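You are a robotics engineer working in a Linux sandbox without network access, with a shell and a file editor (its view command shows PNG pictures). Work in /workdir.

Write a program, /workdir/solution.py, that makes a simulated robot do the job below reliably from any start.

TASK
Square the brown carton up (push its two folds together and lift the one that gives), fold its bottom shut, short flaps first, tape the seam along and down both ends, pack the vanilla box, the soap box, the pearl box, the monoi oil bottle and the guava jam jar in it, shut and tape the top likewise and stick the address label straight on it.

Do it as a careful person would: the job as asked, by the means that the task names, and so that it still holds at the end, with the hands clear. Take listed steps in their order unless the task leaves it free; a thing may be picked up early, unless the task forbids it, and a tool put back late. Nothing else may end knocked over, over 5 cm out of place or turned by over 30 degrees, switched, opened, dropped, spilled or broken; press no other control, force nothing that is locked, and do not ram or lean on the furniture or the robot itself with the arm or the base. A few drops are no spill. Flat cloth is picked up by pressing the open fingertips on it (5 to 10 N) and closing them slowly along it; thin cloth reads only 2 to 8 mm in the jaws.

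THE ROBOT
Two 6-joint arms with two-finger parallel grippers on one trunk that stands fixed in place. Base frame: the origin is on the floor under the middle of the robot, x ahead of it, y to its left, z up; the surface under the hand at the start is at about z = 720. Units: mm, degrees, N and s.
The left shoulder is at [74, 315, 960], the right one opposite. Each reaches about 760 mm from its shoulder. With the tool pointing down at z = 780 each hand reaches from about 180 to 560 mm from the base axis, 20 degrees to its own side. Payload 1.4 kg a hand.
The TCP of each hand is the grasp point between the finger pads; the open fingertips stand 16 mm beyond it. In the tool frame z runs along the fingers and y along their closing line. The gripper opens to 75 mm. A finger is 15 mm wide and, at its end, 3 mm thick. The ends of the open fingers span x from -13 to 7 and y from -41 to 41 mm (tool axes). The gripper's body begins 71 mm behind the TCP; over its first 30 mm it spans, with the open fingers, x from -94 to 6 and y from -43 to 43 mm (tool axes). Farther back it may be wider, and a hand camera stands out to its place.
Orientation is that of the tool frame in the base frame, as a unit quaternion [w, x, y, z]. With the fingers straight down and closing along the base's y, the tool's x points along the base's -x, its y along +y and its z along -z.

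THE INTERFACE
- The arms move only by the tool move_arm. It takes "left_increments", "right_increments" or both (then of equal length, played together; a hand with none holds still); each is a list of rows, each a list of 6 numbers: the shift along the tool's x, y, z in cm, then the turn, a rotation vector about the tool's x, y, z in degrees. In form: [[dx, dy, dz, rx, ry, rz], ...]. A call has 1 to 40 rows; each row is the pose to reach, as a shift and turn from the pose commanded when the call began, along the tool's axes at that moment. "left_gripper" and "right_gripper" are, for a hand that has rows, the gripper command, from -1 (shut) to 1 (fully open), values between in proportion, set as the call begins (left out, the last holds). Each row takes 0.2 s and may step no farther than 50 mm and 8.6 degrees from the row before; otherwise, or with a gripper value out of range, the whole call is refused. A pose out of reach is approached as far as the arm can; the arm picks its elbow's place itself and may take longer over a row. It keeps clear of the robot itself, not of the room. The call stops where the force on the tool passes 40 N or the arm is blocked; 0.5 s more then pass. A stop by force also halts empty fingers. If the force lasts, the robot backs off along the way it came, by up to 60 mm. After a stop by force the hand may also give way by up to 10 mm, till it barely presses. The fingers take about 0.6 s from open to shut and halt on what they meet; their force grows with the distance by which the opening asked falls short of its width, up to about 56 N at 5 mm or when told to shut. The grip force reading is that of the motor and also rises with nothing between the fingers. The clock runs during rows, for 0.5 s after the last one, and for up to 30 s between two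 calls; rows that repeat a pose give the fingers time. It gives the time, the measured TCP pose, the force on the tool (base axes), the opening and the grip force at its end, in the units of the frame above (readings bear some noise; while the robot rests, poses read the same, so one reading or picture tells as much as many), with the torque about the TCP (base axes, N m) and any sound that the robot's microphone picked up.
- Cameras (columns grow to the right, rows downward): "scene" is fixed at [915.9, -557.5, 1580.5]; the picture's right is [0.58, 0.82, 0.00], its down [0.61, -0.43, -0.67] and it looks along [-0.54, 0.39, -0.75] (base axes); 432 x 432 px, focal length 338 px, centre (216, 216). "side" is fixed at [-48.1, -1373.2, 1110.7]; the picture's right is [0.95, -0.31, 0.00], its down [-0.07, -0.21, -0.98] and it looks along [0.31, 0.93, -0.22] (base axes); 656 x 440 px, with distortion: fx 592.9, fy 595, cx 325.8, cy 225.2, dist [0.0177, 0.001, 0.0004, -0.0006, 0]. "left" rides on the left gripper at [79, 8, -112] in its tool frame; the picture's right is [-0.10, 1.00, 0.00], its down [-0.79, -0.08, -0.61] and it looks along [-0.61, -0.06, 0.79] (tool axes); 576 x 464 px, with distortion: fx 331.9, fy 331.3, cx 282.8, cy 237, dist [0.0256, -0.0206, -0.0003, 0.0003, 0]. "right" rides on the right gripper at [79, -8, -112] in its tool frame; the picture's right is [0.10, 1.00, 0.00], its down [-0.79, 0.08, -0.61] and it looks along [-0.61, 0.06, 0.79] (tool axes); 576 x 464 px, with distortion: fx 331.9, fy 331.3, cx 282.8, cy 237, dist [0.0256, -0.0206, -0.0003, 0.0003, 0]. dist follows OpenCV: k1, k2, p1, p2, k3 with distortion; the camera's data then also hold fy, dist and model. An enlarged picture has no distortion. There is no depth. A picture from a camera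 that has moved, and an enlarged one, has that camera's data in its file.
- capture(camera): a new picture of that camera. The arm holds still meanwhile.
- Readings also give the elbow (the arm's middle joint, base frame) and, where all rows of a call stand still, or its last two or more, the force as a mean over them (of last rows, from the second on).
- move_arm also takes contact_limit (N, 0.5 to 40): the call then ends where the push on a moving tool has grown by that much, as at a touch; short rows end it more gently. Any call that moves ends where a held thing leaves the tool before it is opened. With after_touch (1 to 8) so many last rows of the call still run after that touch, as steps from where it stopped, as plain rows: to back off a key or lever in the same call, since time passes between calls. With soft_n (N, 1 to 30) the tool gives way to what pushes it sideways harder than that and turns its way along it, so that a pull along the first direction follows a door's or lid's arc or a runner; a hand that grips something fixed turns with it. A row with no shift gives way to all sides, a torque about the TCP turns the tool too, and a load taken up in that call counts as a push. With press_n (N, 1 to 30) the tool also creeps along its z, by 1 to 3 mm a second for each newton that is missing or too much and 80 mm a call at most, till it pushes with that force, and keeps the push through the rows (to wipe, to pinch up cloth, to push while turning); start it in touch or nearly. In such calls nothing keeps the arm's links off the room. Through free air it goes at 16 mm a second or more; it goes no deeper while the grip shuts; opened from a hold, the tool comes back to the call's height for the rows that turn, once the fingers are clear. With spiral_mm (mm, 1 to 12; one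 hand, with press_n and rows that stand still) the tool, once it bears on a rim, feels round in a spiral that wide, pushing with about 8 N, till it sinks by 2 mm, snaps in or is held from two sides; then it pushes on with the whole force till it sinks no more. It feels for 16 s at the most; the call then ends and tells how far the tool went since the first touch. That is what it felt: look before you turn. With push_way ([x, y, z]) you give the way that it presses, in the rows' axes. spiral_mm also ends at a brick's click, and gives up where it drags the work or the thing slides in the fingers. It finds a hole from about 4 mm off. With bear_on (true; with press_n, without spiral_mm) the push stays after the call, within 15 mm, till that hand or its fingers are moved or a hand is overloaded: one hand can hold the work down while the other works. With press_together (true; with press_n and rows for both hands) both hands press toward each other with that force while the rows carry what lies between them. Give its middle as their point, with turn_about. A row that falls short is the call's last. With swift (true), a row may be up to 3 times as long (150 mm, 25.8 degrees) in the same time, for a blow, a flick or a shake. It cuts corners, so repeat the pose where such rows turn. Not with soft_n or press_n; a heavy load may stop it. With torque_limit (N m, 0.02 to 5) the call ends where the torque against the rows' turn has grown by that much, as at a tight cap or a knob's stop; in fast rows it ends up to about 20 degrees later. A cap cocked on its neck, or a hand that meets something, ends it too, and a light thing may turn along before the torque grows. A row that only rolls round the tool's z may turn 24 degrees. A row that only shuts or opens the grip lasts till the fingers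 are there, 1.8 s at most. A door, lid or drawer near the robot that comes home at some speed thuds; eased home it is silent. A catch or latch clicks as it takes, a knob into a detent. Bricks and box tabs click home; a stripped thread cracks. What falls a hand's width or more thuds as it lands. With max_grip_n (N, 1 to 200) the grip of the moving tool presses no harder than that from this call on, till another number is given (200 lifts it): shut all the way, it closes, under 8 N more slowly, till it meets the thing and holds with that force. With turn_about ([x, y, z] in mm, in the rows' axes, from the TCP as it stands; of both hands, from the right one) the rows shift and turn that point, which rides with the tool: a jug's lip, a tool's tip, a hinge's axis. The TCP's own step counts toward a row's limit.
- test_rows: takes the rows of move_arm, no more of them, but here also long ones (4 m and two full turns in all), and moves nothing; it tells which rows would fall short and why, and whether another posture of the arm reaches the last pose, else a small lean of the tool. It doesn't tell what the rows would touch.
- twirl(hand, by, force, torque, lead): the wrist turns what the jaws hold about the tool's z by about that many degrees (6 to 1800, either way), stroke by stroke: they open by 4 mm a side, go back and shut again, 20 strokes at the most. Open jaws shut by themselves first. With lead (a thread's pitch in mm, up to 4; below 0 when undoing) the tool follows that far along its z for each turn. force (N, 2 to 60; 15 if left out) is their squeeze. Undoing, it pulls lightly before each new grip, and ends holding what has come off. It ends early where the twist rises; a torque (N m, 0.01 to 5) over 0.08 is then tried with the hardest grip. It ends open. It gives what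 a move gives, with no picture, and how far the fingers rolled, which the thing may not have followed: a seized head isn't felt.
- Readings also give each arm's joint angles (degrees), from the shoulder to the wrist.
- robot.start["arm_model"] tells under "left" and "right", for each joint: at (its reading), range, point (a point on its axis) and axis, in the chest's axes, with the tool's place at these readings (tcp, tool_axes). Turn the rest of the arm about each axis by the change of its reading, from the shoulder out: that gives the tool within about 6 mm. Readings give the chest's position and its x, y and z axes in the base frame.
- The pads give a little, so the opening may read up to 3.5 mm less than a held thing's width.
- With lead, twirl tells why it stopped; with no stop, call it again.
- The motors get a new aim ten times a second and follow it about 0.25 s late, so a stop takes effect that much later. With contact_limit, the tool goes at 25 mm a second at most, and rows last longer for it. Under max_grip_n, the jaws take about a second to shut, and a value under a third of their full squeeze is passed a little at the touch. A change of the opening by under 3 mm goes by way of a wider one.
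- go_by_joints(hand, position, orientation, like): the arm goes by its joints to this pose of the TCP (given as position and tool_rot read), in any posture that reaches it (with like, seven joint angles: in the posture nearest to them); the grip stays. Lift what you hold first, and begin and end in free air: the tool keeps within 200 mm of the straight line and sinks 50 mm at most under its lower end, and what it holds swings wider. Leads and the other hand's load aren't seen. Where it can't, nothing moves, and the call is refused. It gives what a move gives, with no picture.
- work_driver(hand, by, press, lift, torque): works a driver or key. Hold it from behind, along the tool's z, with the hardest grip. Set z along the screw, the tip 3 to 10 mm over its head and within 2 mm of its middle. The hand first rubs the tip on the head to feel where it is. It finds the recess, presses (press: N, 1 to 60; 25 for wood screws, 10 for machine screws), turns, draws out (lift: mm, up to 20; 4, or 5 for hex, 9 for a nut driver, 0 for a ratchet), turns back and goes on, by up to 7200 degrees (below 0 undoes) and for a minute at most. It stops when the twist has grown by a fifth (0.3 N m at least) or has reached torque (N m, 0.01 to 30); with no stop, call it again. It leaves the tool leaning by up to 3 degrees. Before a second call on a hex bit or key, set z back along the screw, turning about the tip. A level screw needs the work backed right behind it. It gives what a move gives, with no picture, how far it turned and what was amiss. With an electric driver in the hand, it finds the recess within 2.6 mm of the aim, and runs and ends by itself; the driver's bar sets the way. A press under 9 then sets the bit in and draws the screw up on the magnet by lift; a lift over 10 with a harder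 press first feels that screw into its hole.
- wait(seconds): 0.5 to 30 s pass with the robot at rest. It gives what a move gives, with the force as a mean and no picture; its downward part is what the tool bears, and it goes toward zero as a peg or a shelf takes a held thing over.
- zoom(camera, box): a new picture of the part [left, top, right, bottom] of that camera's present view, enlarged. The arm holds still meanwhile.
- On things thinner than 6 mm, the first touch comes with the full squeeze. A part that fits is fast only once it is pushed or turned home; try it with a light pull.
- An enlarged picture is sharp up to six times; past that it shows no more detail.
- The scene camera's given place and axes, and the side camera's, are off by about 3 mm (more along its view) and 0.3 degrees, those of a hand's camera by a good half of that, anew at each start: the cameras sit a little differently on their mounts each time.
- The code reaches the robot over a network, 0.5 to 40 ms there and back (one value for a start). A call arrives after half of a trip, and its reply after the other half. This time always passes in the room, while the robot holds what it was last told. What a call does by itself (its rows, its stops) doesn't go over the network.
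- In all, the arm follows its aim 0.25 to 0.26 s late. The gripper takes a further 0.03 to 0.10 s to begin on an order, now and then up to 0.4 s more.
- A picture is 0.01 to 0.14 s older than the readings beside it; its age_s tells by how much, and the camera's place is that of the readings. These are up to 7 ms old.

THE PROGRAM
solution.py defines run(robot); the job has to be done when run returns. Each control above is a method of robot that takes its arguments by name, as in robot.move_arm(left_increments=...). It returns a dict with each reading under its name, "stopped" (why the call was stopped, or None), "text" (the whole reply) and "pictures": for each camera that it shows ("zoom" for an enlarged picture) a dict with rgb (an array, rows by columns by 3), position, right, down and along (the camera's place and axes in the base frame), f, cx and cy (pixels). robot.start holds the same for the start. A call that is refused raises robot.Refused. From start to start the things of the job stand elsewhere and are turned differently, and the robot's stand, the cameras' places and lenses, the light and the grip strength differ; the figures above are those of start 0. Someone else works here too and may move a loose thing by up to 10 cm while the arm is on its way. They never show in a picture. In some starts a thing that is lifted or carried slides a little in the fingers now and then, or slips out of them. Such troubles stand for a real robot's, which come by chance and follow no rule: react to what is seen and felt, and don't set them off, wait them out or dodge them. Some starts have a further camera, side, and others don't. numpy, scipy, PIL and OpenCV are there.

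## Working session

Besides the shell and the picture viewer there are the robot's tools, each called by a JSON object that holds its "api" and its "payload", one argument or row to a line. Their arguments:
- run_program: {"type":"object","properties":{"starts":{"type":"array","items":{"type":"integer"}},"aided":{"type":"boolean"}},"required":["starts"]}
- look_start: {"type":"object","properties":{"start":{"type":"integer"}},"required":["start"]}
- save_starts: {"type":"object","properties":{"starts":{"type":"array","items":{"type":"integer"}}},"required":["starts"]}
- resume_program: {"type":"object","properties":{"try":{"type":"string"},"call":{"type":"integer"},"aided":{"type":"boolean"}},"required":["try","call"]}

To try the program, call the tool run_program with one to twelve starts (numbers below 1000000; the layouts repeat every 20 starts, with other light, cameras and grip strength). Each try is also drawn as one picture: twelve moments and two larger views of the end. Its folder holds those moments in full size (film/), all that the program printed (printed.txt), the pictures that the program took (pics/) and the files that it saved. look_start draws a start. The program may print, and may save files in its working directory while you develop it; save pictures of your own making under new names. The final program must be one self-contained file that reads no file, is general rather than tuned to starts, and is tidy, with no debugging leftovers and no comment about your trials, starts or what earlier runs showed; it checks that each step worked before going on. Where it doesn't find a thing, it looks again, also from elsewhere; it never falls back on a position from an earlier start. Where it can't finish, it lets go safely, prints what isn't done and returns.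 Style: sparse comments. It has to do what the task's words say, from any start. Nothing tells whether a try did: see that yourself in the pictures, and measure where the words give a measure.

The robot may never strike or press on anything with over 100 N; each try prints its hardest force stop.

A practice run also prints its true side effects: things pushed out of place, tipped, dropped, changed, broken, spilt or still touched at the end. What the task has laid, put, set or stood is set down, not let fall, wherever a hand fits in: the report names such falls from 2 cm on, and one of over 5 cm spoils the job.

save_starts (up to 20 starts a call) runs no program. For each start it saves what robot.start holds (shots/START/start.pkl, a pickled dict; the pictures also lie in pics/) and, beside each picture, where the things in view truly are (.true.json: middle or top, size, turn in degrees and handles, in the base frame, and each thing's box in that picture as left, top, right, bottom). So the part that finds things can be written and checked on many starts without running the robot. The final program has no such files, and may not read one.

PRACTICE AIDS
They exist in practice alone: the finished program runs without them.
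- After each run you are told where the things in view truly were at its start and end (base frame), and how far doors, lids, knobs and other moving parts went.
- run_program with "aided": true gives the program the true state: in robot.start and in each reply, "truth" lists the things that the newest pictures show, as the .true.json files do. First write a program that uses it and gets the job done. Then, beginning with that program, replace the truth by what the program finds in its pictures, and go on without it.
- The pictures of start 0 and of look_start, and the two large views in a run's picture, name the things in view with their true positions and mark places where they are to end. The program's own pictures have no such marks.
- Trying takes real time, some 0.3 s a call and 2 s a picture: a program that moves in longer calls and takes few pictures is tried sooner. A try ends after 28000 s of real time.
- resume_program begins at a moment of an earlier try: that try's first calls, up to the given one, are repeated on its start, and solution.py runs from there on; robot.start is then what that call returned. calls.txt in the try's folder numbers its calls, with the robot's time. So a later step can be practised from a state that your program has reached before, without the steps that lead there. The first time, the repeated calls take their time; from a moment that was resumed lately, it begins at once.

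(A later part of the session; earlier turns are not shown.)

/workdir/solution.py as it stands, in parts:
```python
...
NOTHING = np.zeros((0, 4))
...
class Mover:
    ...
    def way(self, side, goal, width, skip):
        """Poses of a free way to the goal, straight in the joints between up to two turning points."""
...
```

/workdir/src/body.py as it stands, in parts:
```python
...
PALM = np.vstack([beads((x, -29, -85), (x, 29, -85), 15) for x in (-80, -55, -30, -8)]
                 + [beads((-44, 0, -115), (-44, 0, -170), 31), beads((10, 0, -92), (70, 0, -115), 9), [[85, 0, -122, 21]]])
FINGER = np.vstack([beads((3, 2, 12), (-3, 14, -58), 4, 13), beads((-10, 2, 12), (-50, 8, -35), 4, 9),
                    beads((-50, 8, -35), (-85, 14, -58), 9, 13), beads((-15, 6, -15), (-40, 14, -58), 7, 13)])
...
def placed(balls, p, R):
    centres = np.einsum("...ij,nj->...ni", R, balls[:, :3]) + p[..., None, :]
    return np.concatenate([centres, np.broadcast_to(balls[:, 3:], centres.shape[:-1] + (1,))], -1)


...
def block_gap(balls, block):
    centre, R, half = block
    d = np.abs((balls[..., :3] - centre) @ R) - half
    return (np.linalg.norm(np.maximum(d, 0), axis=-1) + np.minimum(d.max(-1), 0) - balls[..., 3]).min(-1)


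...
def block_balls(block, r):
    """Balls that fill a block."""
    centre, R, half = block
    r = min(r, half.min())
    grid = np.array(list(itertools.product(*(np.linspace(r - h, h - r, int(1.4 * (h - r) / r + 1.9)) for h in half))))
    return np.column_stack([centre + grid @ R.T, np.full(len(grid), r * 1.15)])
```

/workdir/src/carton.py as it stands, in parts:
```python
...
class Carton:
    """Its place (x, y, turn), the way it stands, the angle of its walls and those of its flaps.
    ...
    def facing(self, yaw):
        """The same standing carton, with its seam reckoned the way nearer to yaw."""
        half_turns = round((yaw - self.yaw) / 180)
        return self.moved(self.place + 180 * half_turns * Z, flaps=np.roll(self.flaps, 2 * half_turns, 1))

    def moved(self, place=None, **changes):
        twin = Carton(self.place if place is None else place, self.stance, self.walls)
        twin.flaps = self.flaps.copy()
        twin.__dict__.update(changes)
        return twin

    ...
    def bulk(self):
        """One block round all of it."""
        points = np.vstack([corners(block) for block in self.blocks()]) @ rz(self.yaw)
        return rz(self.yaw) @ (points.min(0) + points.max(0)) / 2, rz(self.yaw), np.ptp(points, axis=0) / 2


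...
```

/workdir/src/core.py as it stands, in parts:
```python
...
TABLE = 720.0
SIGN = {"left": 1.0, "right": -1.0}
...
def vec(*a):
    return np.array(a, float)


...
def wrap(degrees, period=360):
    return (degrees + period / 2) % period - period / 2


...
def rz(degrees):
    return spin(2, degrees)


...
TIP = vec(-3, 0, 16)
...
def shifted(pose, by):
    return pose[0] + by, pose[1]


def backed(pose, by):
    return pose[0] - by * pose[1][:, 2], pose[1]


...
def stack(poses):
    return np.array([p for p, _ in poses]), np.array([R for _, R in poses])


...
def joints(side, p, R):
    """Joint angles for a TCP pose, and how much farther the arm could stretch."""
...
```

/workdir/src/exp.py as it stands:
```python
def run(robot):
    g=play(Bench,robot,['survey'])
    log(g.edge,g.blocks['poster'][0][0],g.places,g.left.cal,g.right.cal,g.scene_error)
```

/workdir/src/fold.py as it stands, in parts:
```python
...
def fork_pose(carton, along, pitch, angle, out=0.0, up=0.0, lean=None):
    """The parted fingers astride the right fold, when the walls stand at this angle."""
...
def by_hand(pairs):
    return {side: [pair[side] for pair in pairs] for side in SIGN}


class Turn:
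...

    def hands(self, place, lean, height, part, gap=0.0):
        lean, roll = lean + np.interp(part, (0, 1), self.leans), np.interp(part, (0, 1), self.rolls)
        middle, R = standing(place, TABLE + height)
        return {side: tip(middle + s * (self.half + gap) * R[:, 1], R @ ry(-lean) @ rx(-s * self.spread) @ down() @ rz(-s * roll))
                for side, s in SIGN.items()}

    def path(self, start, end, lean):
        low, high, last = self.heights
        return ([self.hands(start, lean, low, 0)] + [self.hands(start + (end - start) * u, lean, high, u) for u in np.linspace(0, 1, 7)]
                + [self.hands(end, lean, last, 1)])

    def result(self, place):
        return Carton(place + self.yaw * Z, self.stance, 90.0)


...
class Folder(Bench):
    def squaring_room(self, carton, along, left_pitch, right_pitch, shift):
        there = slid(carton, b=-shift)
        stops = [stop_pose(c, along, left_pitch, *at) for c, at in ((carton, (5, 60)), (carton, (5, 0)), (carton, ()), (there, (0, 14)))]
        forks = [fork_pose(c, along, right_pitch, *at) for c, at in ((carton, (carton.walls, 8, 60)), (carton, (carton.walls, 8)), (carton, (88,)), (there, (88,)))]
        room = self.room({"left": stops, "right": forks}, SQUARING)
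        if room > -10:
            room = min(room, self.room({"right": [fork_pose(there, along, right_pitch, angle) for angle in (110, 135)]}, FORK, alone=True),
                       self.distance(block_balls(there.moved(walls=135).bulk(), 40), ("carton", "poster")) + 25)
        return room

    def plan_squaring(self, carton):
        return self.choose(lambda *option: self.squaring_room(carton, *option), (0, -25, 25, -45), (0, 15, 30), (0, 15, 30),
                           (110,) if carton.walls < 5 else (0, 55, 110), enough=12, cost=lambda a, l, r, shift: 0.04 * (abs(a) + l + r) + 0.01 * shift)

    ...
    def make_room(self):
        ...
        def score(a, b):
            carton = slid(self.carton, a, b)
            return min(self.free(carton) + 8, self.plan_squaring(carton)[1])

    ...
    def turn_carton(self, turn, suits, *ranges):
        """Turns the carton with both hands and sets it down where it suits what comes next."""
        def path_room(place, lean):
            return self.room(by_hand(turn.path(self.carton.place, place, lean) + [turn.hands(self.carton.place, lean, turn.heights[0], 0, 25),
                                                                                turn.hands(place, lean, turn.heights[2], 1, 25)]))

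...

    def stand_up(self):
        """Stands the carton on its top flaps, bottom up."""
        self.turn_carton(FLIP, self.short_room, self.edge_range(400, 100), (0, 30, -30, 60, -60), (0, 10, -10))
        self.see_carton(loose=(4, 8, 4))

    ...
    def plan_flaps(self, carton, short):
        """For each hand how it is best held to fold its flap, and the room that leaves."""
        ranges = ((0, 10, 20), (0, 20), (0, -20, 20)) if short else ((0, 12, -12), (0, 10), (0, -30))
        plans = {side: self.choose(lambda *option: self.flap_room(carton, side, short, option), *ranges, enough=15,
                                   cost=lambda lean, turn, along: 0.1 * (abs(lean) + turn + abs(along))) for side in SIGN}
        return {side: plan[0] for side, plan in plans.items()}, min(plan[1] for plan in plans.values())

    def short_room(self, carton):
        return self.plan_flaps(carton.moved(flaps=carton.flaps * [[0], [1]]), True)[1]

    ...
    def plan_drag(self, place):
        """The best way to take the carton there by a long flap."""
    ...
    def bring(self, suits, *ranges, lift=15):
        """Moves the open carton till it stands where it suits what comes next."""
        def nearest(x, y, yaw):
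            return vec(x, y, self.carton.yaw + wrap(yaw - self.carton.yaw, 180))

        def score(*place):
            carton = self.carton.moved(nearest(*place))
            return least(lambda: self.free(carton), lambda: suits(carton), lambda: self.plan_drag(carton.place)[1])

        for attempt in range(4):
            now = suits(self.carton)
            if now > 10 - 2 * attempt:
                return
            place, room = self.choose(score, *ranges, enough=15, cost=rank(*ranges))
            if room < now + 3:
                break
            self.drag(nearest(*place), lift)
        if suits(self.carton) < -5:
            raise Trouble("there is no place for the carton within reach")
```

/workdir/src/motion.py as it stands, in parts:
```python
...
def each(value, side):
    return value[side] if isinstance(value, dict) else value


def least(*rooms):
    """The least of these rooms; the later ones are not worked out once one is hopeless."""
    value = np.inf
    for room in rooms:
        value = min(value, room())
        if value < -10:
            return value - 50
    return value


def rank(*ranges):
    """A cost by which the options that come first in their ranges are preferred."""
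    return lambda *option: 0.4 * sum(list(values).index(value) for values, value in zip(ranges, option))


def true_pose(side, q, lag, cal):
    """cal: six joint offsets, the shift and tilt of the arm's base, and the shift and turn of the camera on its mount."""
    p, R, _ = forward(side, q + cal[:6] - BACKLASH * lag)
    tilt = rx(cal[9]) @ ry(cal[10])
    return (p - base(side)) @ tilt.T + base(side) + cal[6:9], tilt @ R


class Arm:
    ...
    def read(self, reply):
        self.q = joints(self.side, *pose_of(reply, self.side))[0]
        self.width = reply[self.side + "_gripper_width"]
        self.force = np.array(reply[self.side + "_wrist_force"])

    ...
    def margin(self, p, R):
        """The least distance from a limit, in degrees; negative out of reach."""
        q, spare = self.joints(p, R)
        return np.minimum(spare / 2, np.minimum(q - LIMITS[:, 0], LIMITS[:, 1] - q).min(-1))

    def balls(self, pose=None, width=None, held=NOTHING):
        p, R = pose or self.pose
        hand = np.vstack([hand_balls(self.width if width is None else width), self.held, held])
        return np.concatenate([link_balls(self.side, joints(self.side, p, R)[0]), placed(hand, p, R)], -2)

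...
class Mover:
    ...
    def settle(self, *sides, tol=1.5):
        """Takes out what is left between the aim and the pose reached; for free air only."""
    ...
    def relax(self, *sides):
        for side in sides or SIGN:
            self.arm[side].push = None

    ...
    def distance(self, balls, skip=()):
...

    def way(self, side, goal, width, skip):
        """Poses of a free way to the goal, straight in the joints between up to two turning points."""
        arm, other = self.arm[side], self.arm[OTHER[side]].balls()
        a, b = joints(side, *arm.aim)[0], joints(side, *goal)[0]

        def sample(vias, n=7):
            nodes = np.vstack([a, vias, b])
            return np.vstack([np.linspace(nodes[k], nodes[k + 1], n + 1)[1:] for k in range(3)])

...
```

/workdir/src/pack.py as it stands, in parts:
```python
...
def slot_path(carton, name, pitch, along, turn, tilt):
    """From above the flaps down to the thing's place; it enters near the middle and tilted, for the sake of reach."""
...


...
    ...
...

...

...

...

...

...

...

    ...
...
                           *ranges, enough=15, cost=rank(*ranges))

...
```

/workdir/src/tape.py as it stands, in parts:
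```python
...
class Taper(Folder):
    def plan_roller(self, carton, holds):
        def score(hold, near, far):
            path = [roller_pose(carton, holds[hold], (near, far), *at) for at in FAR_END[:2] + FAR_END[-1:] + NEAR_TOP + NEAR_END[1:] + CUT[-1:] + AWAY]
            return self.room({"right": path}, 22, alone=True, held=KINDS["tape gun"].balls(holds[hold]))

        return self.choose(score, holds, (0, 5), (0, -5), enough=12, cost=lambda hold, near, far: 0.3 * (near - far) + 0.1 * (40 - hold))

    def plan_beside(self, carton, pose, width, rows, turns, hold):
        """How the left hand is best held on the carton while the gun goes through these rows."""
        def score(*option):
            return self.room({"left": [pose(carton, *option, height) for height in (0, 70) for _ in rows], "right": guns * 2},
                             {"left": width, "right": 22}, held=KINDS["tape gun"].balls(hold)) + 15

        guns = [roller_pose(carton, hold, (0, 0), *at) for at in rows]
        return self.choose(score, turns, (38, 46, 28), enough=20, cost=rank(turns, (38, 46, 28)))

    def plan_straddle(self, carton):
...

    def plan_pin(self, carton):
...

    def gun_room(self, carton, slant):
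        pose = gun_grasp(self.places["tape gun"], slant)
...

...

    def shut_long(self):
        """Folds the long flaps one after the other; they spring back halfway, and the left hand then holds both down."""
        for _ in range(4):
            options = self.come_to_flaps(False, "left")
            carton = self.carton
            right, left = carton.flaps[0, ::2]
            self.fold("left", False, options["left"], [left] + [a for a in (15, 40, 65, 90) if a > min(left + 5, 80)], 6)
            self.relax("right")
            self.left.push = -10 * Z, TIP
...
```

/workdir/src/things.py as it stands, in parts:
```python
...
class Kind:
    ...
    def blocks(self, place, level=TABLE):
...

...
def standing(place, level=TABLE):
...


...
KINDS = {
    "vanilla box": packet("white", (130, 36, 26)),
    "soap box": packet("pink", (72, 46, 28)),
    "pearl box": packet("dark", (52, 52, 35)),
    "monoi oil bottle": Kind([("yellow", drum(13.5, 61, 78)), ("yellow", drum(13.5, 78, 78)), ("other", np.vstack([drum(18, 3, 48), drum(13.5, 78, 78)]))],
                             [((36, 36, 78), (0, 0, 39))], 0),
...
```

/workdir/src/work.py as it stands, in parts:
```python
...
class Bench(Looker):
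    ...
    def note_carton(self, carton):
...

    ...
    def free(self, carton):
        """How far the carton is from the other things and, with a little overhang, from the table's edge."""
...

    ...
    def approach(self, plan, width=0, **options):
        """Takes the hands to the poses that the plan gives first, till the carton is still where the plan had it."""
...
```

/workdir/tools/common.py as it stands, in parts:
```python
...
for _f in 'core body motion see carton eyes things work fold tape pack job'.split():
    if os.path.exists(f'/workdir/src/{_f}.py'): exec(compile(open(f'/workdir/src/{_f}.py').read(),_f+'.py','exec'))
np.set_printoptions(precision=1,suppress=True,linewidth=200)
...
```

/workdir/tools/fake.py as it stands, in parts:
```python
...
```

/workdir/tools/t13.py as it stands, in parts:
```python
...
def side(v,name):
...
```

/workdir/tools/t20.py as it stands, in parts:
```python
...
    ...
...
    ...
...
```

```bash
def label_pose(carton, turn, roll, a, height, pitch):
    return carton.top(a, LABEL_B, height), down(carton.yaw + turn, pitch) @ rz(roll)


def dab_pose(carton, way, lean, turn, height, a=10, b=LABEL_B):
    return touching(carton.top(a, b, height), leaning(carton.yaw + way, lean) @ down(carton.yaw + turn), Z)


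class Packer(Taper):
    def plan_pick(self, side, name, pitch, along):
        place, period = self.places[name], KINDS[name].period
        turns = np.arange(0, 360, period) if period else heading(place - base(side)) - place[2] + np.array([0, 25, -25, 50, -50, 75, -75])

        def score(turn):
            pose = good_grasp(name, place, turn, pitch, along)
            return self.room({side: [pose, backed(pose, 100), shifted(pose, 70 * Z)]}, SLOTS[name][2] + 22, ("table", name), True)

        return self.choose(score, turns, enough=12, cost=rank(turns))

    def plan_slot(self, carton, side, name, pitch, along):
        panels = carton.blocks()[:8]

        def score(turn, tilt):
            return self.room({side: slot_path(carton, name, pitch, along, turn, tilt)}, SLOTS[name][2] + 10, alone=True, also=panels) + 9

        return self.choose(score, (0, 8, -8), (0, 12, 24), enough=12, cost=lambda turn, tilt: 0.2 * abs(turn) + 0.1 * tilt)

    def grips(self, name):
        """The pitches and the shifts along the thing with which it may be gripped."""
        a = SLOTS[name][0][0]
        return ((38, 32, 44), (0, -12)) if a > 50 else ((5, 12, 0, 18), (40, 50, 30) if name == "vanilla box" else (0,))

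    def slot_room(self, carton, side, name):
        return self.choose(lambda *grip: self.plan_slot(carton, side, name, *grip)[1], *self.grips(name), enough=12)[1]

    def plan_pack(self, side, name):
        def score(*grip):
            return min(self.plan_pick(side, name, *grip)[1], self.plan_slot(self.carton, side, name, *grip)[1])

        return self.choose(score, *self.grips(name), enough=12, cost=rank(*self.grips(name)))

    def take_good(self, side, name, grip):
        def plan():
            turn = self.plan_pick(side, name, *grip())[0][0] + self.places[name][2]
            return lambda place: good_grasp(name, place, wrap(turn - place[2] + (KINDS[name].period and wrap(place[2] - turn, KINDS[name].period))), *grip())

        _, _, width, force = SLOTS[name]
        self.pick(side, name, plan, min(width + 22, 75), width, force)

    def restage(self, side, name):
        """Moves a thing to where it can be gripped as its place in the carton needs."""
        def score(x, y, turn):
            self.places[name] = place = vec(x, y, heading(vec(x, y, 0) - base(side)) + turn)
            pose = good_grasp(name, place, 0, *grip)
            return least(lambda: self.distance(placed(KINDS[name].filling, *standing(place)), (name,)) - 10,
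                         lambda: self.room({side: [pose, shifted(pose, 100 * Z)]}, 70, ("table", name), True), lambda: self.plan_pack(side, name)[1])

        def reach(*grip):
            return self.plan_pick(side, name, *grip)[1]

        start, s = self.places[name], SIGN[side]
        grip = self.choose(reach, (10, 20, 30, 40, 47), (0, -25) if name == "vanilla box" else (0,), enough=12, cost=lambda pitch, along: 0.1 * (pitch - along))[0]
        ranges = self.edge + vec(45, 80, 120, 160, 200, 250), s * vec(330, 280, 380, 430, 230, 480, 530, 180), (0, 30, -30)
        score(*self.choose(score, *ranges, enough=12, cost=rank(*ranges))[0])
        place, self.places[name] = self.places[name], start
        self.take_good(side, name, lambda: grip)
        self.go(side, shifted(self.arm[side].aim, 60 * Z))
        self.put(side, name, place + (heading(self.arm[side].hold[1].T @ -X) * -1) * Z, min(SLOTS[name][2] + 22, 75))

    def pack(self, side, name):
        arm, width = self.arm[side], SLOTS[name][2]
        for _ in range(2):
            if self.plan_pack(side, name)[1] < 3:
                self.restage(side, name)
        grip = self.plan_pack(side, name)[0]
        self.take_good(side, name, lambda: grip)
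        self.go(side, shifted(arm.aim, 60 * Z))

        def plan():
            option = self.plan_slot(self.carton, side, name, *grip)[0]
            return {side: slot_path(self.carton, name, *grip, *option)[0]}, option

        option = self.approach(plan, None)
        path = slot_path(self.carton, name, *grip, *option)
        self.go(side, path[0])
        self.settle(side)
        self.go(side, path[1:4], speed=80)
        self.lower(side, path[4], width + 10)
        self.go(side, path[3::-1], speed=100)
        self.shoot(side)

    def turn_over(self):
        self.turn_carton(OVER, lambda carton: self.slot_room(carton, "right", "vanilla box"),
                         self.edge_range(400, 110), (-40, -80, 0, -120, 40), (10, 20, 0, 30))
        self.carton.flaps[1] = 90
        self.see_carton(loose=(1.5, 8, 1))

    def pack_all(self):
        names = list(SLOTS)
        for side, some in (("right", names[:1]), ("left", names[1:])):
            s = SIGN[side]
            self.note_carton(self.carton.facing(0))
            self.bring(lambda carton: min(self.slot_room(carton.facing(0), side, name) for name in some),
                       self.edge_range(400, 100), s * vec(100, 60, 140, 20, -20, 180), -s * vec(30, 20, 40, 10, 50), lift=0)
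            self.note_carton(self.carton.facing(0))
            for name in some:
                self.pack(side, name)

    def to_short(self):
        self.bring(lambda carton: self.short_room(carton) - 2 * max(abs(wrap(carton.yaw - 90, 180)) - 15, 0),
                   self.edge_range(400, 95), (0, 30, -30, 60, -60), (90, 100, 80), lift=0)

    def plan_dab(self, carton, turn, roll):
        lefts = [label_pose(carton, turn, roll, *at) for at in (LAYING[-1], LEAVING[-1])]
        ranges = (60, 90, 30, 120), (30, 40, 20), (60, 30, 90, 0, 120, -30)
        return self.choose(lambda *option: self.room({"left": lefts, "right": [dab_pose(carton, *option, h) for h in (0, 0)]}, {"left": 10, "right": 0}) - 10,
                           *ranges, enough=15, cost=rank(*ranges))

    def plan_label(self, carton):
        def score(turn, roll):
            grasp = label_grasp(self.places["label"], turn, roll)
            return least(lambda: self.room({"left": [grasp, backed(grasp, 100), shifted(grasp, 120 * Z)]}, 22, ("label", "table", "carton"), True, [carton.bulk()]),
                         lambda: self.room({"left": [label_pose(carton, turn, roll, *at) for at in LAYING[::3] + LEAVING[-1:]]}, 10, alone=True),
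                         lambda: self.plan_dab(carton, turn, roll)[1])

        return self.choose(score, (0, -12, 12), (90, -90), enough=12, cost=lambda turn, roll: 0.3 * abs(turn) + (roll < 0))

    def to_label(self):
        self.note_carton(self.carton.facing(0))
        if self.plan_label(self.carton)[1] < 8:
            self.turn_carton(SLIDE, lambda carton: self.plan_label(carton.moved(flaps=self.carton.flaps))[1],
                             self.edge_range(430, 110), (40, 0, 80, -40, 120), (-15, -5, -25, 5))
            self.carton.flaps[:] = 90
            self.see_carton(loose=(1, 1, 1))

    def label(self):
        for _ in range(4):
            turn, roll = self.plan_label(self.carton)[0]
            self.arrive({"left": shifted(backed(label_grasp(self.places["label"], turn, roll), 70), 30 * Z)}, 22)
            if self.see_thing("left", "label"):
                break
        place = self.places["label"]
        self.go("left", label_grasp(place, turn, roll, -15, 4), speed=80)
        self.settle("left")
        self.go("left", label_grasp(place, turn, roll), speed=40)
        self.settle("left")
        self.grip("left", 0, 30)
        self.go("left", [label_grasp(place, turn, roll, *at) for at in ((9, 16), (2, 41), (-18, 120))], speed=35)
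        self.left.held = beads((0, 0, 10), down(0, 60).T @ rz(0) @ vec(80, 0, -67) @ rz(roll), 30)
        self.approach(lambda: ({"left": label_pose(self.carton, turn, roll, *LAYING[0])}, None), None, loose=(1, 1, 1))
        carton = self.carton
        self.go("left", label_pose(carton, turn, roll, *LAYING[1]))
        self.settle("left")
        self.go("left", [label_pose(carton, turn, roll, *at) for at in LAYING[2:]], speed=30, hold=1)
        self.left.held = NOTHING
        dab = self.plan_dab(carton, turn, roll)[0]
        self.travel("right", dab_pose(carton, *dab, 45, b=-20), 0)
        self.go("right", [dab_pose(carton, *dab, 35), dab_pose(carton, *dab, 12)], speed=80)
        self.settle("right")
        self.right.push = -8 * Z, TIP
        self.go("right", dab_pose(carton, *dab, 0), speed=30, hold=2)
        self.grip("left", 10)
        self.go("left", [label_pose(carton, turn, roll, *at) for at in LEAVING], speed=20)
        self.go("left", shifted(self.left.aim, rz(carton.yaw) @ vec(-10, 60, 50)))
        self.home("left")
        self.relax()
        self.go("right", dab_pose(carton, *dab, 15))
        for a in (45, -20, -48):
            self.go("right", dab_pose(carton, *dab, 12, a))
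            self.right.push = -6 * Z, TIP
            self.go("right", dab_pose(carton, *dab, 0, a), speed=30, hold=2)
            self.relax()
            self.go("right", dab_pose(carton, *dab, 15, a))
        self.go("right", dab_pose(carton, *dab, 70))
        self.home()
        self.zoom(carton.top(0, 0, 0), 160)
E
cat > src/job.py <<'E'


STEPS = ["survey", "square", "stand_up", "fold_short", "to_taping", "seal", "turn_over", "pack_all", "to_short", "fold_short", "to_taping", "seal", "to_label", "label"]
E
cat > tools/t20.py <<'E'
"""offline feasibility: t20.py layouts [verbose]"""
exec(open('tools/common.py').read());exec(open('tools/fake.py').read())
import traceback
KN=pickle.load(open('tools/known.pkl','rb')) if os.path.exists('tools/known.pkl') else {}
V=len(sys.argv)>2
class G(Packer):
    def see_carton(s,*a,**k): s.note_carton(s.carton);return 0
    def see_thing(s,*a): return True
    def see_gun(s,*a): pass
    def shoot(s,*a): pass
    def zoom(s,*a): pass
    def grip(s,side,w,f=200):
        s.robot.hold[side]=s.expect if w==0 else 0;s.expect=3
        return Packer.grip(s,side,w,f)
    def pick(s,side,name,plan,opening,width,force): s.expect=width;Packer.pick(s,side,name,plan,opening,width,force)
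    def drag(s,place,lift): s.out.append('drag'+I(place)+':%d'%s.plan_drag(place)[1]);Packer.drag(s,place,lift)
    def slide_flat(s,*a): s.out.append('slide'+I(a));Packer.slide_flat(s,*a)
    def restage(s,*a): Packer.restage(s,*a);s.out.append('restage '+a[1][:4]+I(s.places[a[1]]))
    def choose(s,*a,**k):
        s.depth+=1;r=Packer.choose(s,*a,**k);s.depth-=1
        if s.depth==0 and (V or r[1]<5):
            t='%s%s:%d'%(traceback.extract_stack()[-2].name.replace('plan_',''),'('+','.join(x[0] if isinstance(x,str) else '%d'%x for x in r[0])+')',r[1])
            if t not in s.out and (V or traceback.extract_stack()[-3].name not in('short_room','slot_room','<lambda>','<genexpr>','make_room')):s.out.append(t)
        return r
    def move(s,left=None,right=None,**k):
        r=Packer.move(s,left,right,**k)
        for n,p in(('left',left),('right',right)):
            if p is not None:
                m=s.arm[n].margin(*stack(p if isinstance(p,list) else [p])).min()
                if m<0:s.out.append('REACH %s %s %d'%([f.name for f in traceback.extract_stack() if f.name not in('go','move')][-1],n[0],m))
        g=gap(s.left.balls(),s.right.balls())
        if g<33:s.out.append('GAP %s %d'%([f.name for f in traceback.extract_stack() if f.name not in('go','move')][-1],g))
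        return r
def I(v): return ','.join('%d'%round(x) for x in np.ravel(v))
def setup(n):
    g=G(Fake(n));g.depth=0;g.expect=3;g.out=[];T=truth(n);v=g.masked(g.scene)
    g.edge=table_edge(v);g.note_carton(Carton(flat(T)))
    k=KN.get(n,{})
    g.blocks['poster']=k.get('poster') or poster_blocks(poster_foot([v],vec(g.edge+390,g.carton.floor(0,-60,0)[1],0)))
    for name in KINDS:
        p=k.get(name,trueplace(T,name))
        if p is None:
            p,q=find([v],name,vec(g.edge+210,g.carton.floor(0,-60,0)[1]+(370 if name not in('tape gun','vanilla box') else -400),0),(220,260,180));g.out.append('?'+name[:4]+I(p)+' %.2f'%q)
        g.note(name,p)
    g.home();return g
if __name__=='__main__':
  for n in eval(sys.argv[1]):
    g=setup(n);t0=time.time();print('#',n,'edge %d'%g.edge,I(g.carton.place),*g.out)
    for st in STEPS[1:]:
        g.out=[];t=time.time()
        try: getattr(g,st)()
        except Trouble as e: print('  ',st,'TROUBLE',e,*g.out);break
        if V or g.out or time.time()-t>20: print('  ',st,I(g.carton.place),'cpu%d'%(time.time()-t),*g.out)
    print('   t%d calls %d cpu %d'%(g.robot.t,g.robot.n,time.time()-t0),flush=True)
E
timeout 550 python3 tools/t20.py [0] v
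```

```text
(no output)
```

```bash
cd /workdir && export OMP_NUM_THREADS=1 OPENBLAS_NUM_THREADS=1; timeout 100 python3 -u tools/t20.py [0] v 2>&1 | cut -c1-400
```

```text
# 0 edge 223 405,35,0 ?tape420,-377,9 0.37
   square 405,-99,0 cpu0 squaring(0,15,0,110):13
   stand_up 403,0,90 cpu0 plan(403,0,0):27 best_lean(0):33
   fold_short 403,0,90 cpu0 flaps(0,0,0):27
   to_taping 433,-100,5 cpu20 roller(40,0,-5):-250 bring(433,-100,5):3 drag(r,2,0,30,0):40 drag433,-100,5:40 roller(40,0,0):14 flaps(0,0,0):100 flaps(0,0,0):93 beside(-24,46):10 beside(-90,38):29
   seal 433,-100,5 cpu3 flaps(0,0,0):100 flaps(0,0,0):93 beside(-24,46):10 roller(40,0,0):14 roller(40,0,0):11 beside(-90,38):29 GAP roll 14
   turn_over 453,0,10 cpu19 plan(453,0,10):-5 best_lean(20):-5 REACH turn_carton l -2 REACH turn_carton l -2
```

```bash
cd /workdir && export OMP_NUM_THREADS=1 OPENBLAS_NUM_THREADS=1; cat > tools/t21.py <<'E'
import sys;sys.argv=sys.argv[:1];__name__='x';exec(open('tools/t20.py').read())
g=setup(0)
def show(side,path):
    for p in path:
        q,sp=g.arm[side].joints(*p);print(side[0],I(p[0]),'q',I(q),'spare %.0f'%sp,'m %.0f'%g.arm[side].margin(*p))
E
cat > /tmp/a.py <<'E'
exec(open('tools/t21.py').read())
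P=by_hand(OVER.path(vec(433,-100,5),vec(410,0,0),0))
for s in P: show(s,P[s])
for lean in(0,10,20):
  print(lean)
  for x in(350,400,450,500):
    print(x,[[int(min(g.arm[s].margin(*stack(by_hand(OVER.path(vec(x,y,yw),vec(x,y,yw),lean))[s])).min() for s in SIGN)) for y in(0,-40,-80,-120)] for yw in(0,10,20)])
E
python3 /tmp/a.py
```

```text
l 417,2,849 q 36,28,140,-58,72,-32 spare 282 m 30
l 417,2,920 q 36,12,137,-39,72,-32 spare 270 m 38
l 414,18,921 q 29,11,132,-26,63,-4 spare 249 m 43
l 412,34,922 q 23,13,126,-15,54,21 spare 227 m 49
l 410,50,925 q 17,17,121,-4,47,44 spare 210 m 45
l 409,66,927 q 13,20,118,7,42,66 spare 199 m 40
l 410,83,928 q 9,23,116,19,38,86 spare 191 m 32
l 410,99,929 q 6,24,114,33,36,106 spare 183 m 12
l 410,99,802 q 6,44,118,9,36,106 spare 197 m 12
r 435,-203,849 q -5,21,141,-26,27,-67 spare 286 m 25
r 435,-203,920 q -5,7,136,-7,27,-67 spare 265 m 25
r 429,-186,921 q -2,10,126,5,31,-39 spare 229 m 29
r 423,-168,922 q -1,15,118,15,33,-11 spare 199 m 31
r 419,-151,925 q 1,20,113,22,34,17 spare 179 m 32
r 415,-133,927 q 2,24,111,27,35,46 spare 173 m 33
r 412,-116,928 q 4,25,111,30,36,75 spare 176 m 34
r 410,-99,929 q 6,24,114,33,36,106 spare 183 m 12
r 410,-99,802 q 6,44,118,9,36,106 spare 197 m 12
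0
350 [[9, -2, -12, -21], [-9, -21, -29, -36], [-28, -37, -44, -49]]
400 [[11, 0, -8, -16], [-7, -17, -25, -32], [-25, -33, -40, -45]]
450 [[12, 3, -5, -12], [-5, -14, -22, -28], [-22, -30, -36, -41]]
500 [[14, 5, -2, -9], [-4, -12, -19, -25], [-21, -28, -33, -38]]
10
350 [[-1, -1, -10, -18], [-11, -18, -26, -31], [-25, -33, -39, -43]]
400 [[9, 1, -7, -13], [-6, -14, -22, -27], [-22, -29, -35, -39]]
450 [[13, 3, -3, -10], [-4, -12, -18, -24], [-19, -26, -31, -36]]
500 [[14, 5, -1, -7], [-2, -10, -16, -21], [-18, -24, -29, -33]]
20
350 [[-25, -29, -25, -14], [-35, -24, -21, -26], [-35, -28, -33, -37]]
400 [[-10, -11, -7, -10], [-19, -13, -17, -22], [-21, -24, -29, -33]]
450 [[0, 1, -1, -7], [-6, -9, -15, -19], [-16, -21, -26, -30]]
500 [[10, 6, 0, -5], [-1, -7, -12, -17], [-14, -19, -24, -27]]
```

```bash
cd /workdir && export OMP_NUM_THREADS=1 OPENBLAS_NUM_THREADS=1; cat > tools/ed.py <<'E'
def sub(f,a,b,n=1):
    f='/workdir/src/'+f+'.py';s=open(f).read(); assert a in s,(f,a); open(f,'w').write(s.replace(a,b,n))
def cut(f,a,b,new=''):
    """replace from a up to (not including) b"""
    f='/workdir/src/'+f+'.py';s=open(f).read(); i=s.index(a); j=s.index(b,i+1) if b else len(s); open(f,'w').write(s[:i]+new+s[j:])
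E
cat > /tmp/e.py <<'E'
exec(open('/workdir/tools/ed.py').read())
cut('motion','def least(','def rank(')
cut('motion','    def choose(','    def way(','''    def choose(self, score, *ranges, enough=12, cost=None):
        """The best of all combinations, and its room: room counts up to enough, less the cost.

        A score may yield several rooms, the quick ones first; the least counts. Options early in their ranges cost less.
        """
        cost = cost or (lambda *option: 0.4 * sum(list(values).index(value) for values, value in zip(ranges, option)))
        best, chosen = -np.inf, None
        for option in sorted(itertools.product(*ranges), key=lambda option: cost(*option)):
            price, room = cost(*option), np.inf
            if enough - price <= best:
                break
            rooms = score(*option)
            for part in [rooms] if np.isscalar(rooms) else rooms:
                room = min(room, part)
                if room - price <= best:
                    break
            else:
                best, chosen = min(room, enough) - price, (option, room)
        return chosen

''')
cut('motion','def rank(','def true_pose(')
cut('fold','        room = self.room({"left": stops','    def plan_squaring','''        yield self.room({"left": stops, "right": forks}, SQUARING)
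        yield self.room({"right": [fork_pose(there, along, right_pitch, angle) for angle in (110, 135)]}, FORK, alone=True)
        yield self.distance(block_balls(there.moved(walls=135).bulk(), 40), ("carton", "poster")) + 25

''')
sub('fold','return min(self.free(carton) + 8, self.plan_squaring(carton)[1])','yield self.free(carton) + 8\n            yield self.plan_squaring(carton)[1]')
sub('fold',' enough=12,','',99)
sub('fold','''    def hands(self, place, lean, height, part, gap=0.0):
        lean, roll = lean + np.interp(part, (0, 1), self.leans), np.interp(part, (0, 1), self.rolls)''','''    def hands(self, place, option, height, part, gap=0.0):
        lean, roll = option[0] + np.interp(part, (0, 1), self.leans), option[1] + np.interp(part, (0, 1), self.rolls)''')
cut('fold','    def path(self, start','    def result','''    def path(self, start, end, option):
        low, high, last = self.heights
        return ([self.hands(start, option, low, 0)] + [self.hands(start + (end - start) * u, option, high, u) for u in np.linspace(0, 1, 7)]
                + [self.hands(end, option, last, 1)])

''')
cut('fold','        def path_room(','    def stand_up','''        def path_room(place, *option):
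            start = self.carton.place
            yield self.room(by_hand([turn.hands(start, option, low, 0, 25), turn.hands(place, option, last, 1, 25)]))
            yield self.room(by_hand(turn.path(start, place, option)))

        def plan_hands(place):
            return self.choose(lambda *option: path_room(place, *option), (0, 10, 20, -10), (0, -12, -24), cost=lambda lean, roll: 0.1 * (abs(lean) - roll))

        def score(*place):
            yield self.free(turn.result(vec(*place)))
            yield plan_hands(vec(*place))[1]
            yield from suits(turn.result(vec(*place)))

        def plan():
            place = vec(*self.choose(score, *ranges)[0])
            option = plan_hands(place)[0]
            return turn.hands(self.carton.place, option, low + 50, 0, 45), (place, option)

        def squeeze(yaw):
            for side, s in SIGN.items():
                self.arm[side].push = rz(yaw) @ Y * -s * turn.force, TIP

        low, _, last = turn.heights
        place, option = self.approach(plan)
        start = self.carton.place
        path = turn.path(start, place, option)
        self.move(**turn.hands(start, option, low, 0, 15))
        self.settle("left", "right")
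        self.move(**path[0], speed=40)
        squeeze(start[2])
        self.move(**by_hand(path[:2]), speed=80, hold=1)
        squeeze((start[2] + place[2]) / 2)
        self.move(**by_hand(path[2:-1] + [turn.hands(place, option, min(last + 20, turn.heights[1]), 1)]), speed=80, turn=30)
        self.move(**path[-1], speed=30, hold=1)
        self.relax()
        self.move(**by_hand([turn.hands(place, option, last, 1, 20), turn.hands(place, option, last + 40, 1, 60)]), speed=60)
        self.note_carton(turn.result(place))

''')
sub('fold','return self.plan_flaps(carton.moved(flaps=carton.flaps * [[0], [1]]), True)[1]','''yield 40 - 2 * abs(wrap(carton.yaw - 90, 180))
        yield self.plan_flaps(carton.moved(flaps=carton.flaps * [[0], [1]]), True)[1]''')
sub('fold','''            return least(lambda: self.free(carton), lambda: suits(carton), lambda: self.plan_drag(carton.place)[1])''','''            yield self.free(carton)
            yield from suits(carton)
            yield self.plan_drag(carton.place)[1]''')
sub('fold','now = suits(self.carton)','now = min(suits(self.carton))')
sub('fold','if suits(self.carton) < -5','if min(suits(self.carton)) < -5')
sub('fold',', enough=15, cost=rank(*ranges))',')')
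sub('fold',' enough=15,','',9)
cut('tape','        return least(','    def shut_long','''        yield self.gun_room(carton, 38)
        yield self.plan_roller(carton, holds)[1]
        yield self.plan_flaps(carton, False)[1]
        yield self.plan_straddle(carton)[1]
        yield self.plan_pin(carton)[1]

''')
sub('tape',', enough=20, cost=rank(turns, (38, 46, 28)))',', enough=20)')
sub('tape',' enough=12,','',9)
sub('pack',', enough=12, cost=rank(turns))',')')
sub('pack',', enough=12, cost=rank(*self.grips(name)))',')')
sub('pack',', enough=12, cost=rank(*ranges))',')')
sub('pack',', enough=15, cost=rank(*ranges))',', enough=15)')
sub('pack',' enough=12,','',9)
sub('pack',', enough=12)',')',9)
sub('pack','''    def slot_room(self, carton, side, name):
        return self.choose(lambda *grip: self.plan_slot(carton, side, name, *grip)[1], *self.grips(name))[1]''','''    def slot_room(self, carton, side, *names):
        for name in names:
            yield self.choose(lambda *grip: self.plan_slot(carton.facing(0), side, name, *grip)[1], *self.grips(name))[1]''')
sub('pack','return min(self.plan_pick(side, name, *grip)[1], self.plan_slot(self.carton, side, name, *grip)[1])','yield self.plan_pick(side, name, *grip)[1]\n            yield self.plan_slot(self.carton, side, name, *grip)[1]')
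cut('pack','            return least(lambda: self.distance','        def reach','''            yield self.distance(placed(KINDS[name].filling, *standing(place)), (name,)) - 10
            yield self.room({side: [pose, shifted(pose, 100 * Z)]}, 70, ("table", name), True)
            yield self.plan_pack(side, name)[1]

''')
sub('pack','''        score(*self.choose(score, *ranges)[0])
''','''        next(score(*self.choose(score, *ranges)[0]))
''')
sub('pack','min(self.slot_room(carton.facing(0), side, name) for name in some)','self.slot_room(carton, side, *some[::-1])')
sub('pack','''lambda carton: self.short_room(carton) - 2 * max(abs(wrap(carton.yaw - 90, 180)) - 15, 0),
                   ''','self.short_room, ')
cut('pack','            return least(lambda: self.room({"left": [grasp','        return self.choose(score, (0, -12','''            yield self.room({"left": [grasp, backed(grasp, 100), shifted(grasp, 120 * Z)]}, 22, ("label", "table", "carton"), True, [carton.bulk()])
            yield self.room({"left": [label_pose(carton, turn, roll, *at) for at in LAYING[::3] + LEAVING[-1:]]}, 10, alone=True)
            yield self.plan_dab(carton, turn, roll)[1]

''')
sub('pack','lambda carton: self.plan_label(carton.moved(flaps=self.carton.flaps))[1],','lambda carton: [self.plan_label(carton.moved(flaps=self.carton.flaps))[1]],')
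sub('pack','(-40, -80, 0, -120, 40), (10, 20, 0, 30))','(-40, 0, -80, 40), (0, 10, -10))')
E
python3 /tmp/e.py; timeout 200 python3 -u tools/t20.py [0] v 2>&1 | cut -c1-600
```

```text
# 0 edge 223 405,35,0 ?tape420,-377,9 0.37
   square 405,-99,0 cpu0 squaring(0,15,0,110):13
   stand_up 403,0,90 cpu0 plan(403,0,0):27 hands(0,0):33
   fold_short 403,0,90 cpu0 flaps(0,0,0):27
   to_taping 433,-100,5 cpu4 roller(40,0,-5):-250 flaps(-12,0,0):-130 flaps(12,0,-30):-168 beside(0,28):-174 beside(-90,38):-184 bring(433,-100,5):3 drag(r,2,0,30,0):40 drag433,-100,5:40 roller(40,0,0):14 flaps(0,0,0):100 flaps(0,0,0):93 beside(-24,46):10 beside(-90,38):29
   seal 433,-100,5 cpu3 flaps(0,0,0):100 flaps(0,0,0):93 beside(-24,46):10 roller(40,0,0):14 roller(40,0,0):11 beside(-90,38):29 GAP roll 14
   turn_over 413,-40,10 cpu40 plan(413,-40,10):-5 hands(0,-24):17
```

```bash
cd /workdir && export OMP_NUM_THREADS=1 OPENBLAS_NUM_THREADS=1; cat >> tools/t21.py <<'E'
def part(i,nh=0):
    for n,k in(('upper',6),('fore',7),('wrist',4),('motor',2),('palm',len(PALM)-1),('cam',1),('finger',2*len(FINGER))):
        if i<k:return n+str(i)
        i-=k
    return 'held'
def why(s,paths,width=0,skip=("carton","table"),alone=False,also=(),held=NOTHING):
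    out=[]
    for side,path in paths.items():
        P=stack(path);m=s.arm[side].margin(*P);k=m.argmin();q,sp=s.arm[side].joints(*path[k]);out.append((2.5*m[k],'reach %s#%d q%s sp%d'%(side[0],k,I(q),sp)))
        B=s.arm[side].balls(P,each(width,side),held if side==list(paths)[-1] else NOTHING)
        named=[(n,b) for n,bs in s.blocks.items() if n not in skip for b in bs]+[('also%d'%i,b) for i,b in enumerate(also)]
        for n,b in named:
            d=block_gap(B[:,6:,None,:],b);k,i=np.unravel_index(d.argmin(),d.shape);out.append((d.min(),'%s %s#%d %s'%(n,side[0],k,part(i+6))))
        d=B[:,6:19+len(PALM),2]-B[:,6:19+len(PALM),3]-TABLE;out.append((d.min(),'table'))
    return ' | '.join('%d %s'%o for o in sorted(out)[:3])
E
cat > /tmp/a.py <<'E'
exec(open('tools/t21.py').read())
for side,name,place in(('right','vanilla box',(413,-40,10)),('right','vanilla box',(400,-100,20)),('left','soap box',(400,100,-30)),('left','monoi oil bottle',(400,100,-30)),('left','guava jam jar',(400,100,-30))):
  c=Carton(place,'upright',90);print(name,place)
  for grip in list(itertools.product(*g.grips(name)))[:6]:
    o,r=g.plan_slot(c,side,name,*grip);print('  ',grip,o,why(g,{side:slot_path(c,name,*grip,*o)},SLOTS[name][2]+10,also=c.blocks()[:8]))
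import cProfile
cProfile.run('[g.plan_slot(c,side,name,*grip) for _ in range(30)]',sort='tottime')
E
python3 /tmp/a.py | head -52 | cut -c1-150
```

```text
vanilla box (413, -40, 10)
   (5, 40) (-8, 0) -19 also6 r#4 wrist3 | -5 also2 r#3 finger8 | -3 reach r#0 q36,50,36,90,93,34 sp9
   (5, 50) (-8, 12) -19 also6 r#4 wrist3 | -8 also5 r#4 wrist3 | -5 also2 r#3 finger8
   (5, 30) (-8, 0) -20 also6 r#4 wrist3 | -7 also7 r#3 cam0 | -5 also2 r#3 finger8
   (12, 40) (0, 0) -20 also6 r#4 wrist3 | -11 also7 r#3 cam0 | -6 also2 r#3 finger29
   (12, 50) (0, 0) -20 also6 r#4 wrist3 | -6 also2 r#3 finger29 | -1 also7 r#3 cam0
   (12, 30) (0, 0) -21 also7 r#3 cam0 | -21 also6 r#4 wrist3 | -6 also2 r#3 finger29
vanilla box (400, -100, 20)
   (5, 40) (-8, 0) -5 also2 r#3 finger8 | -5 also6 r#2 finger8 | -4 also5 r#4 wrist3
   (5, 50) (0, 0) -14 also5 r#4 wrist3 | -9 also6 r#4 wrist3 | -6 also2 r#3 finger23
   (5, 30) (-8, 0) -7 also7 r#3 cam0 | -5 also2 r#3 finger8 | -5 also6 r#2 finger8
   (12, 40) (0, 0) -11 also7 r#3 cam0 | -7 also6 r#4 wrist3 | -6 also2 r#3 finger29
   (12, 50) (0, 0) -7 also6 r#4 wrist3 | -6 also2 r#3 finger29 | -1 also7 r#3 cam0
   (12, 30) (0, 0) -21 also7 r#3 cam0 | -8 also6 r#4 wrist3 | -6 also2 r#3 finger29
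soap box (400, 100, -30)
   (38, 0) (0, 0) -4 also0 l#3 finger38 | -4 also4 l#2 finger38 | -2 also5 l#3 finger53
   (38, -12) (0, 0) -4 also0 l#3 finger38 | -4 also4 l#2 finger38 | 9 also5 l#3 finger53
   (32, 0) (0, 0) -12 also5 l#3 finger53 | -6 also1 l#4 finger22 | -3 also0 l#4 finger59
   (32, -12) (0, 0) -3 also0 l#4 finger59 | -3 also4 l#2 finger59 | 0 also5 l#3 finger53
   (44, 0) (0, 0) -4 also0 l#3 finger38 | -4 also4 l#2 finger38 | 8 also5 l#3 finger53
   (44, -12) (0, 0) -4 also0 l#3 finger38 | -4 also4 l#2 finger38 | 18 also7 l#4 fore6
monoi oil bottle (400, 100, -30)
   (5, 0) (0, 12) 8 also5 l#3 finger23 | 22 also7 l#4 cam0 | 24 also1 l#4 finger23
   (12, 0) (0, 0) 9 also7 l#4 cam0 | 16 reach l#0 q30,33,53,81,90,0 sp29 | 16 also5 l#3 finger53
   (0, 0) (0, 12) 3 also5 l#3 finger53 | 13 reach l#0 q30,36,49,83,90,0 sp23 | 15 also1 l#4 finger53
   (18, 0) (0, 0) 0 also7 l#3 cam0 | 25 also5 l#3 finger53 | 37 also3 l#4 cam0
guava jam jar (400, 100, -30)
   (5, 0) (0, 0) -8 also7 l#4 cam0 | -3 also4 l#3 finger53 | 0 also0 l#4 finger37
   (12, 0) (0, 0) -21 also7 l#3 cam0 | -3 also4 l#3 finger59 | 0 also0 l#4 finger37
   (0, 0) (0, 12) -3 also4 l#3 finger53 | 0 also0 l#4 finger37 | 1 also7 l#4 cam0
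   (18, 0) (0, 0) -13 also7 l#3 cam0 | -3 also4 l#3 finger53 | 0 also0 l#4 finger38
         273677 function calls in 1.865 seconds

   Ordered by: internal time

   ncalls  tottime  percall  cumtime  percall filename:lineno(function)
    22320    0.398    0.000    0.398    0.000 {method 'reduce' of 'numpy.ufunc' objects}
     3960    0.335    0.000    0.765    0.000 body.py:46(block_gap)
     9060    0.175    0.000    0.194    0.000 core.py:38(spin)
      540    0.113    0.000    0.218    0.000 core.py:138(joints)
      270    0.088    0.000    0.533    0.002 motion.py:176(distance)
     4350    0.071    0.000    0.195    0.000 _linalg.py:2623(norm)
      270    0.055    0.000    0.256    0.001 body.py:27(link_balls)
      270    0.040    0.000    0.040    0.000 {built-in method numpy._core._multiarray_umath.c_einsum}
     1080    0.031    0.000    0.046    0.000 function_base.py:26(linspace)
      270    0.029    0.000    0.067    0.000 core.py:159(forward)
     3060    0.027    0.000    0.038    0.000 carton.py:25(centre)
     8070    0.022    0.000    0.022    0.000 {built-in method numpy.array}
     2160    0.019    0.000    0.019    0.000 _methods.py:98(_clip)
      540    0.016    0.000    0.018    0.000 shape_base.py:380(stack)
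       30    0.016    0.001    0.035    0.001 carton.py:59(blocks)
     1350    0.016    0.000    0.071    0.000 carton.py:29(at)Traceback (most recent call last):
  File "/tmp/a.py", line 7, in <module>
    cProfile.run('[g.plan_slot(c,side,name,*grip) for _ in range(30)]',sort='tottime')
    ~~~~~~~~~~~~^^^^^^^^^^^^^^^^^^^^^^^^^^^^^^^^^^^^^^^^^^^^^^^^^^^^^^^^^^^^^^^^^^^^^^
    return _pyprofile._Utils(Profile).run(statement, filename, sort)
           ~~~~~~~~~~~~~~~~~~~~~~~~~~~~~~^^^^^^^^^^^^^^^^^^^^^^^^^^^
    self._show(prof, filename, sort)
    ~~~~~~~~~~^^^^^^^^^^^^^^^^^^^^^^
    prof.print_stats(sort)
    ~~~~~~~~~~~~~~~~^^^^^^
    pstats.Stats(self).strip_dirs().sort_stats(*sort).print_stats()
    ~~~~~~~~~~~~~~~~~~~~~~~~~~~~~~~~~~~~~~~~~~~~~~~~~~~~~~~~~~~~~^^
    self.print_line(func)
    ~~~~~~~~~~~~~~~^^^^^^
    print(func_std_string(func), file=self.stream)
    ~~~~~^^^^^^^^^^^^^^^^^^^^^^^^^^^^^^^^^^^^^^^^^
BrokenPipeError: [Errno 32] Broken pipe
```

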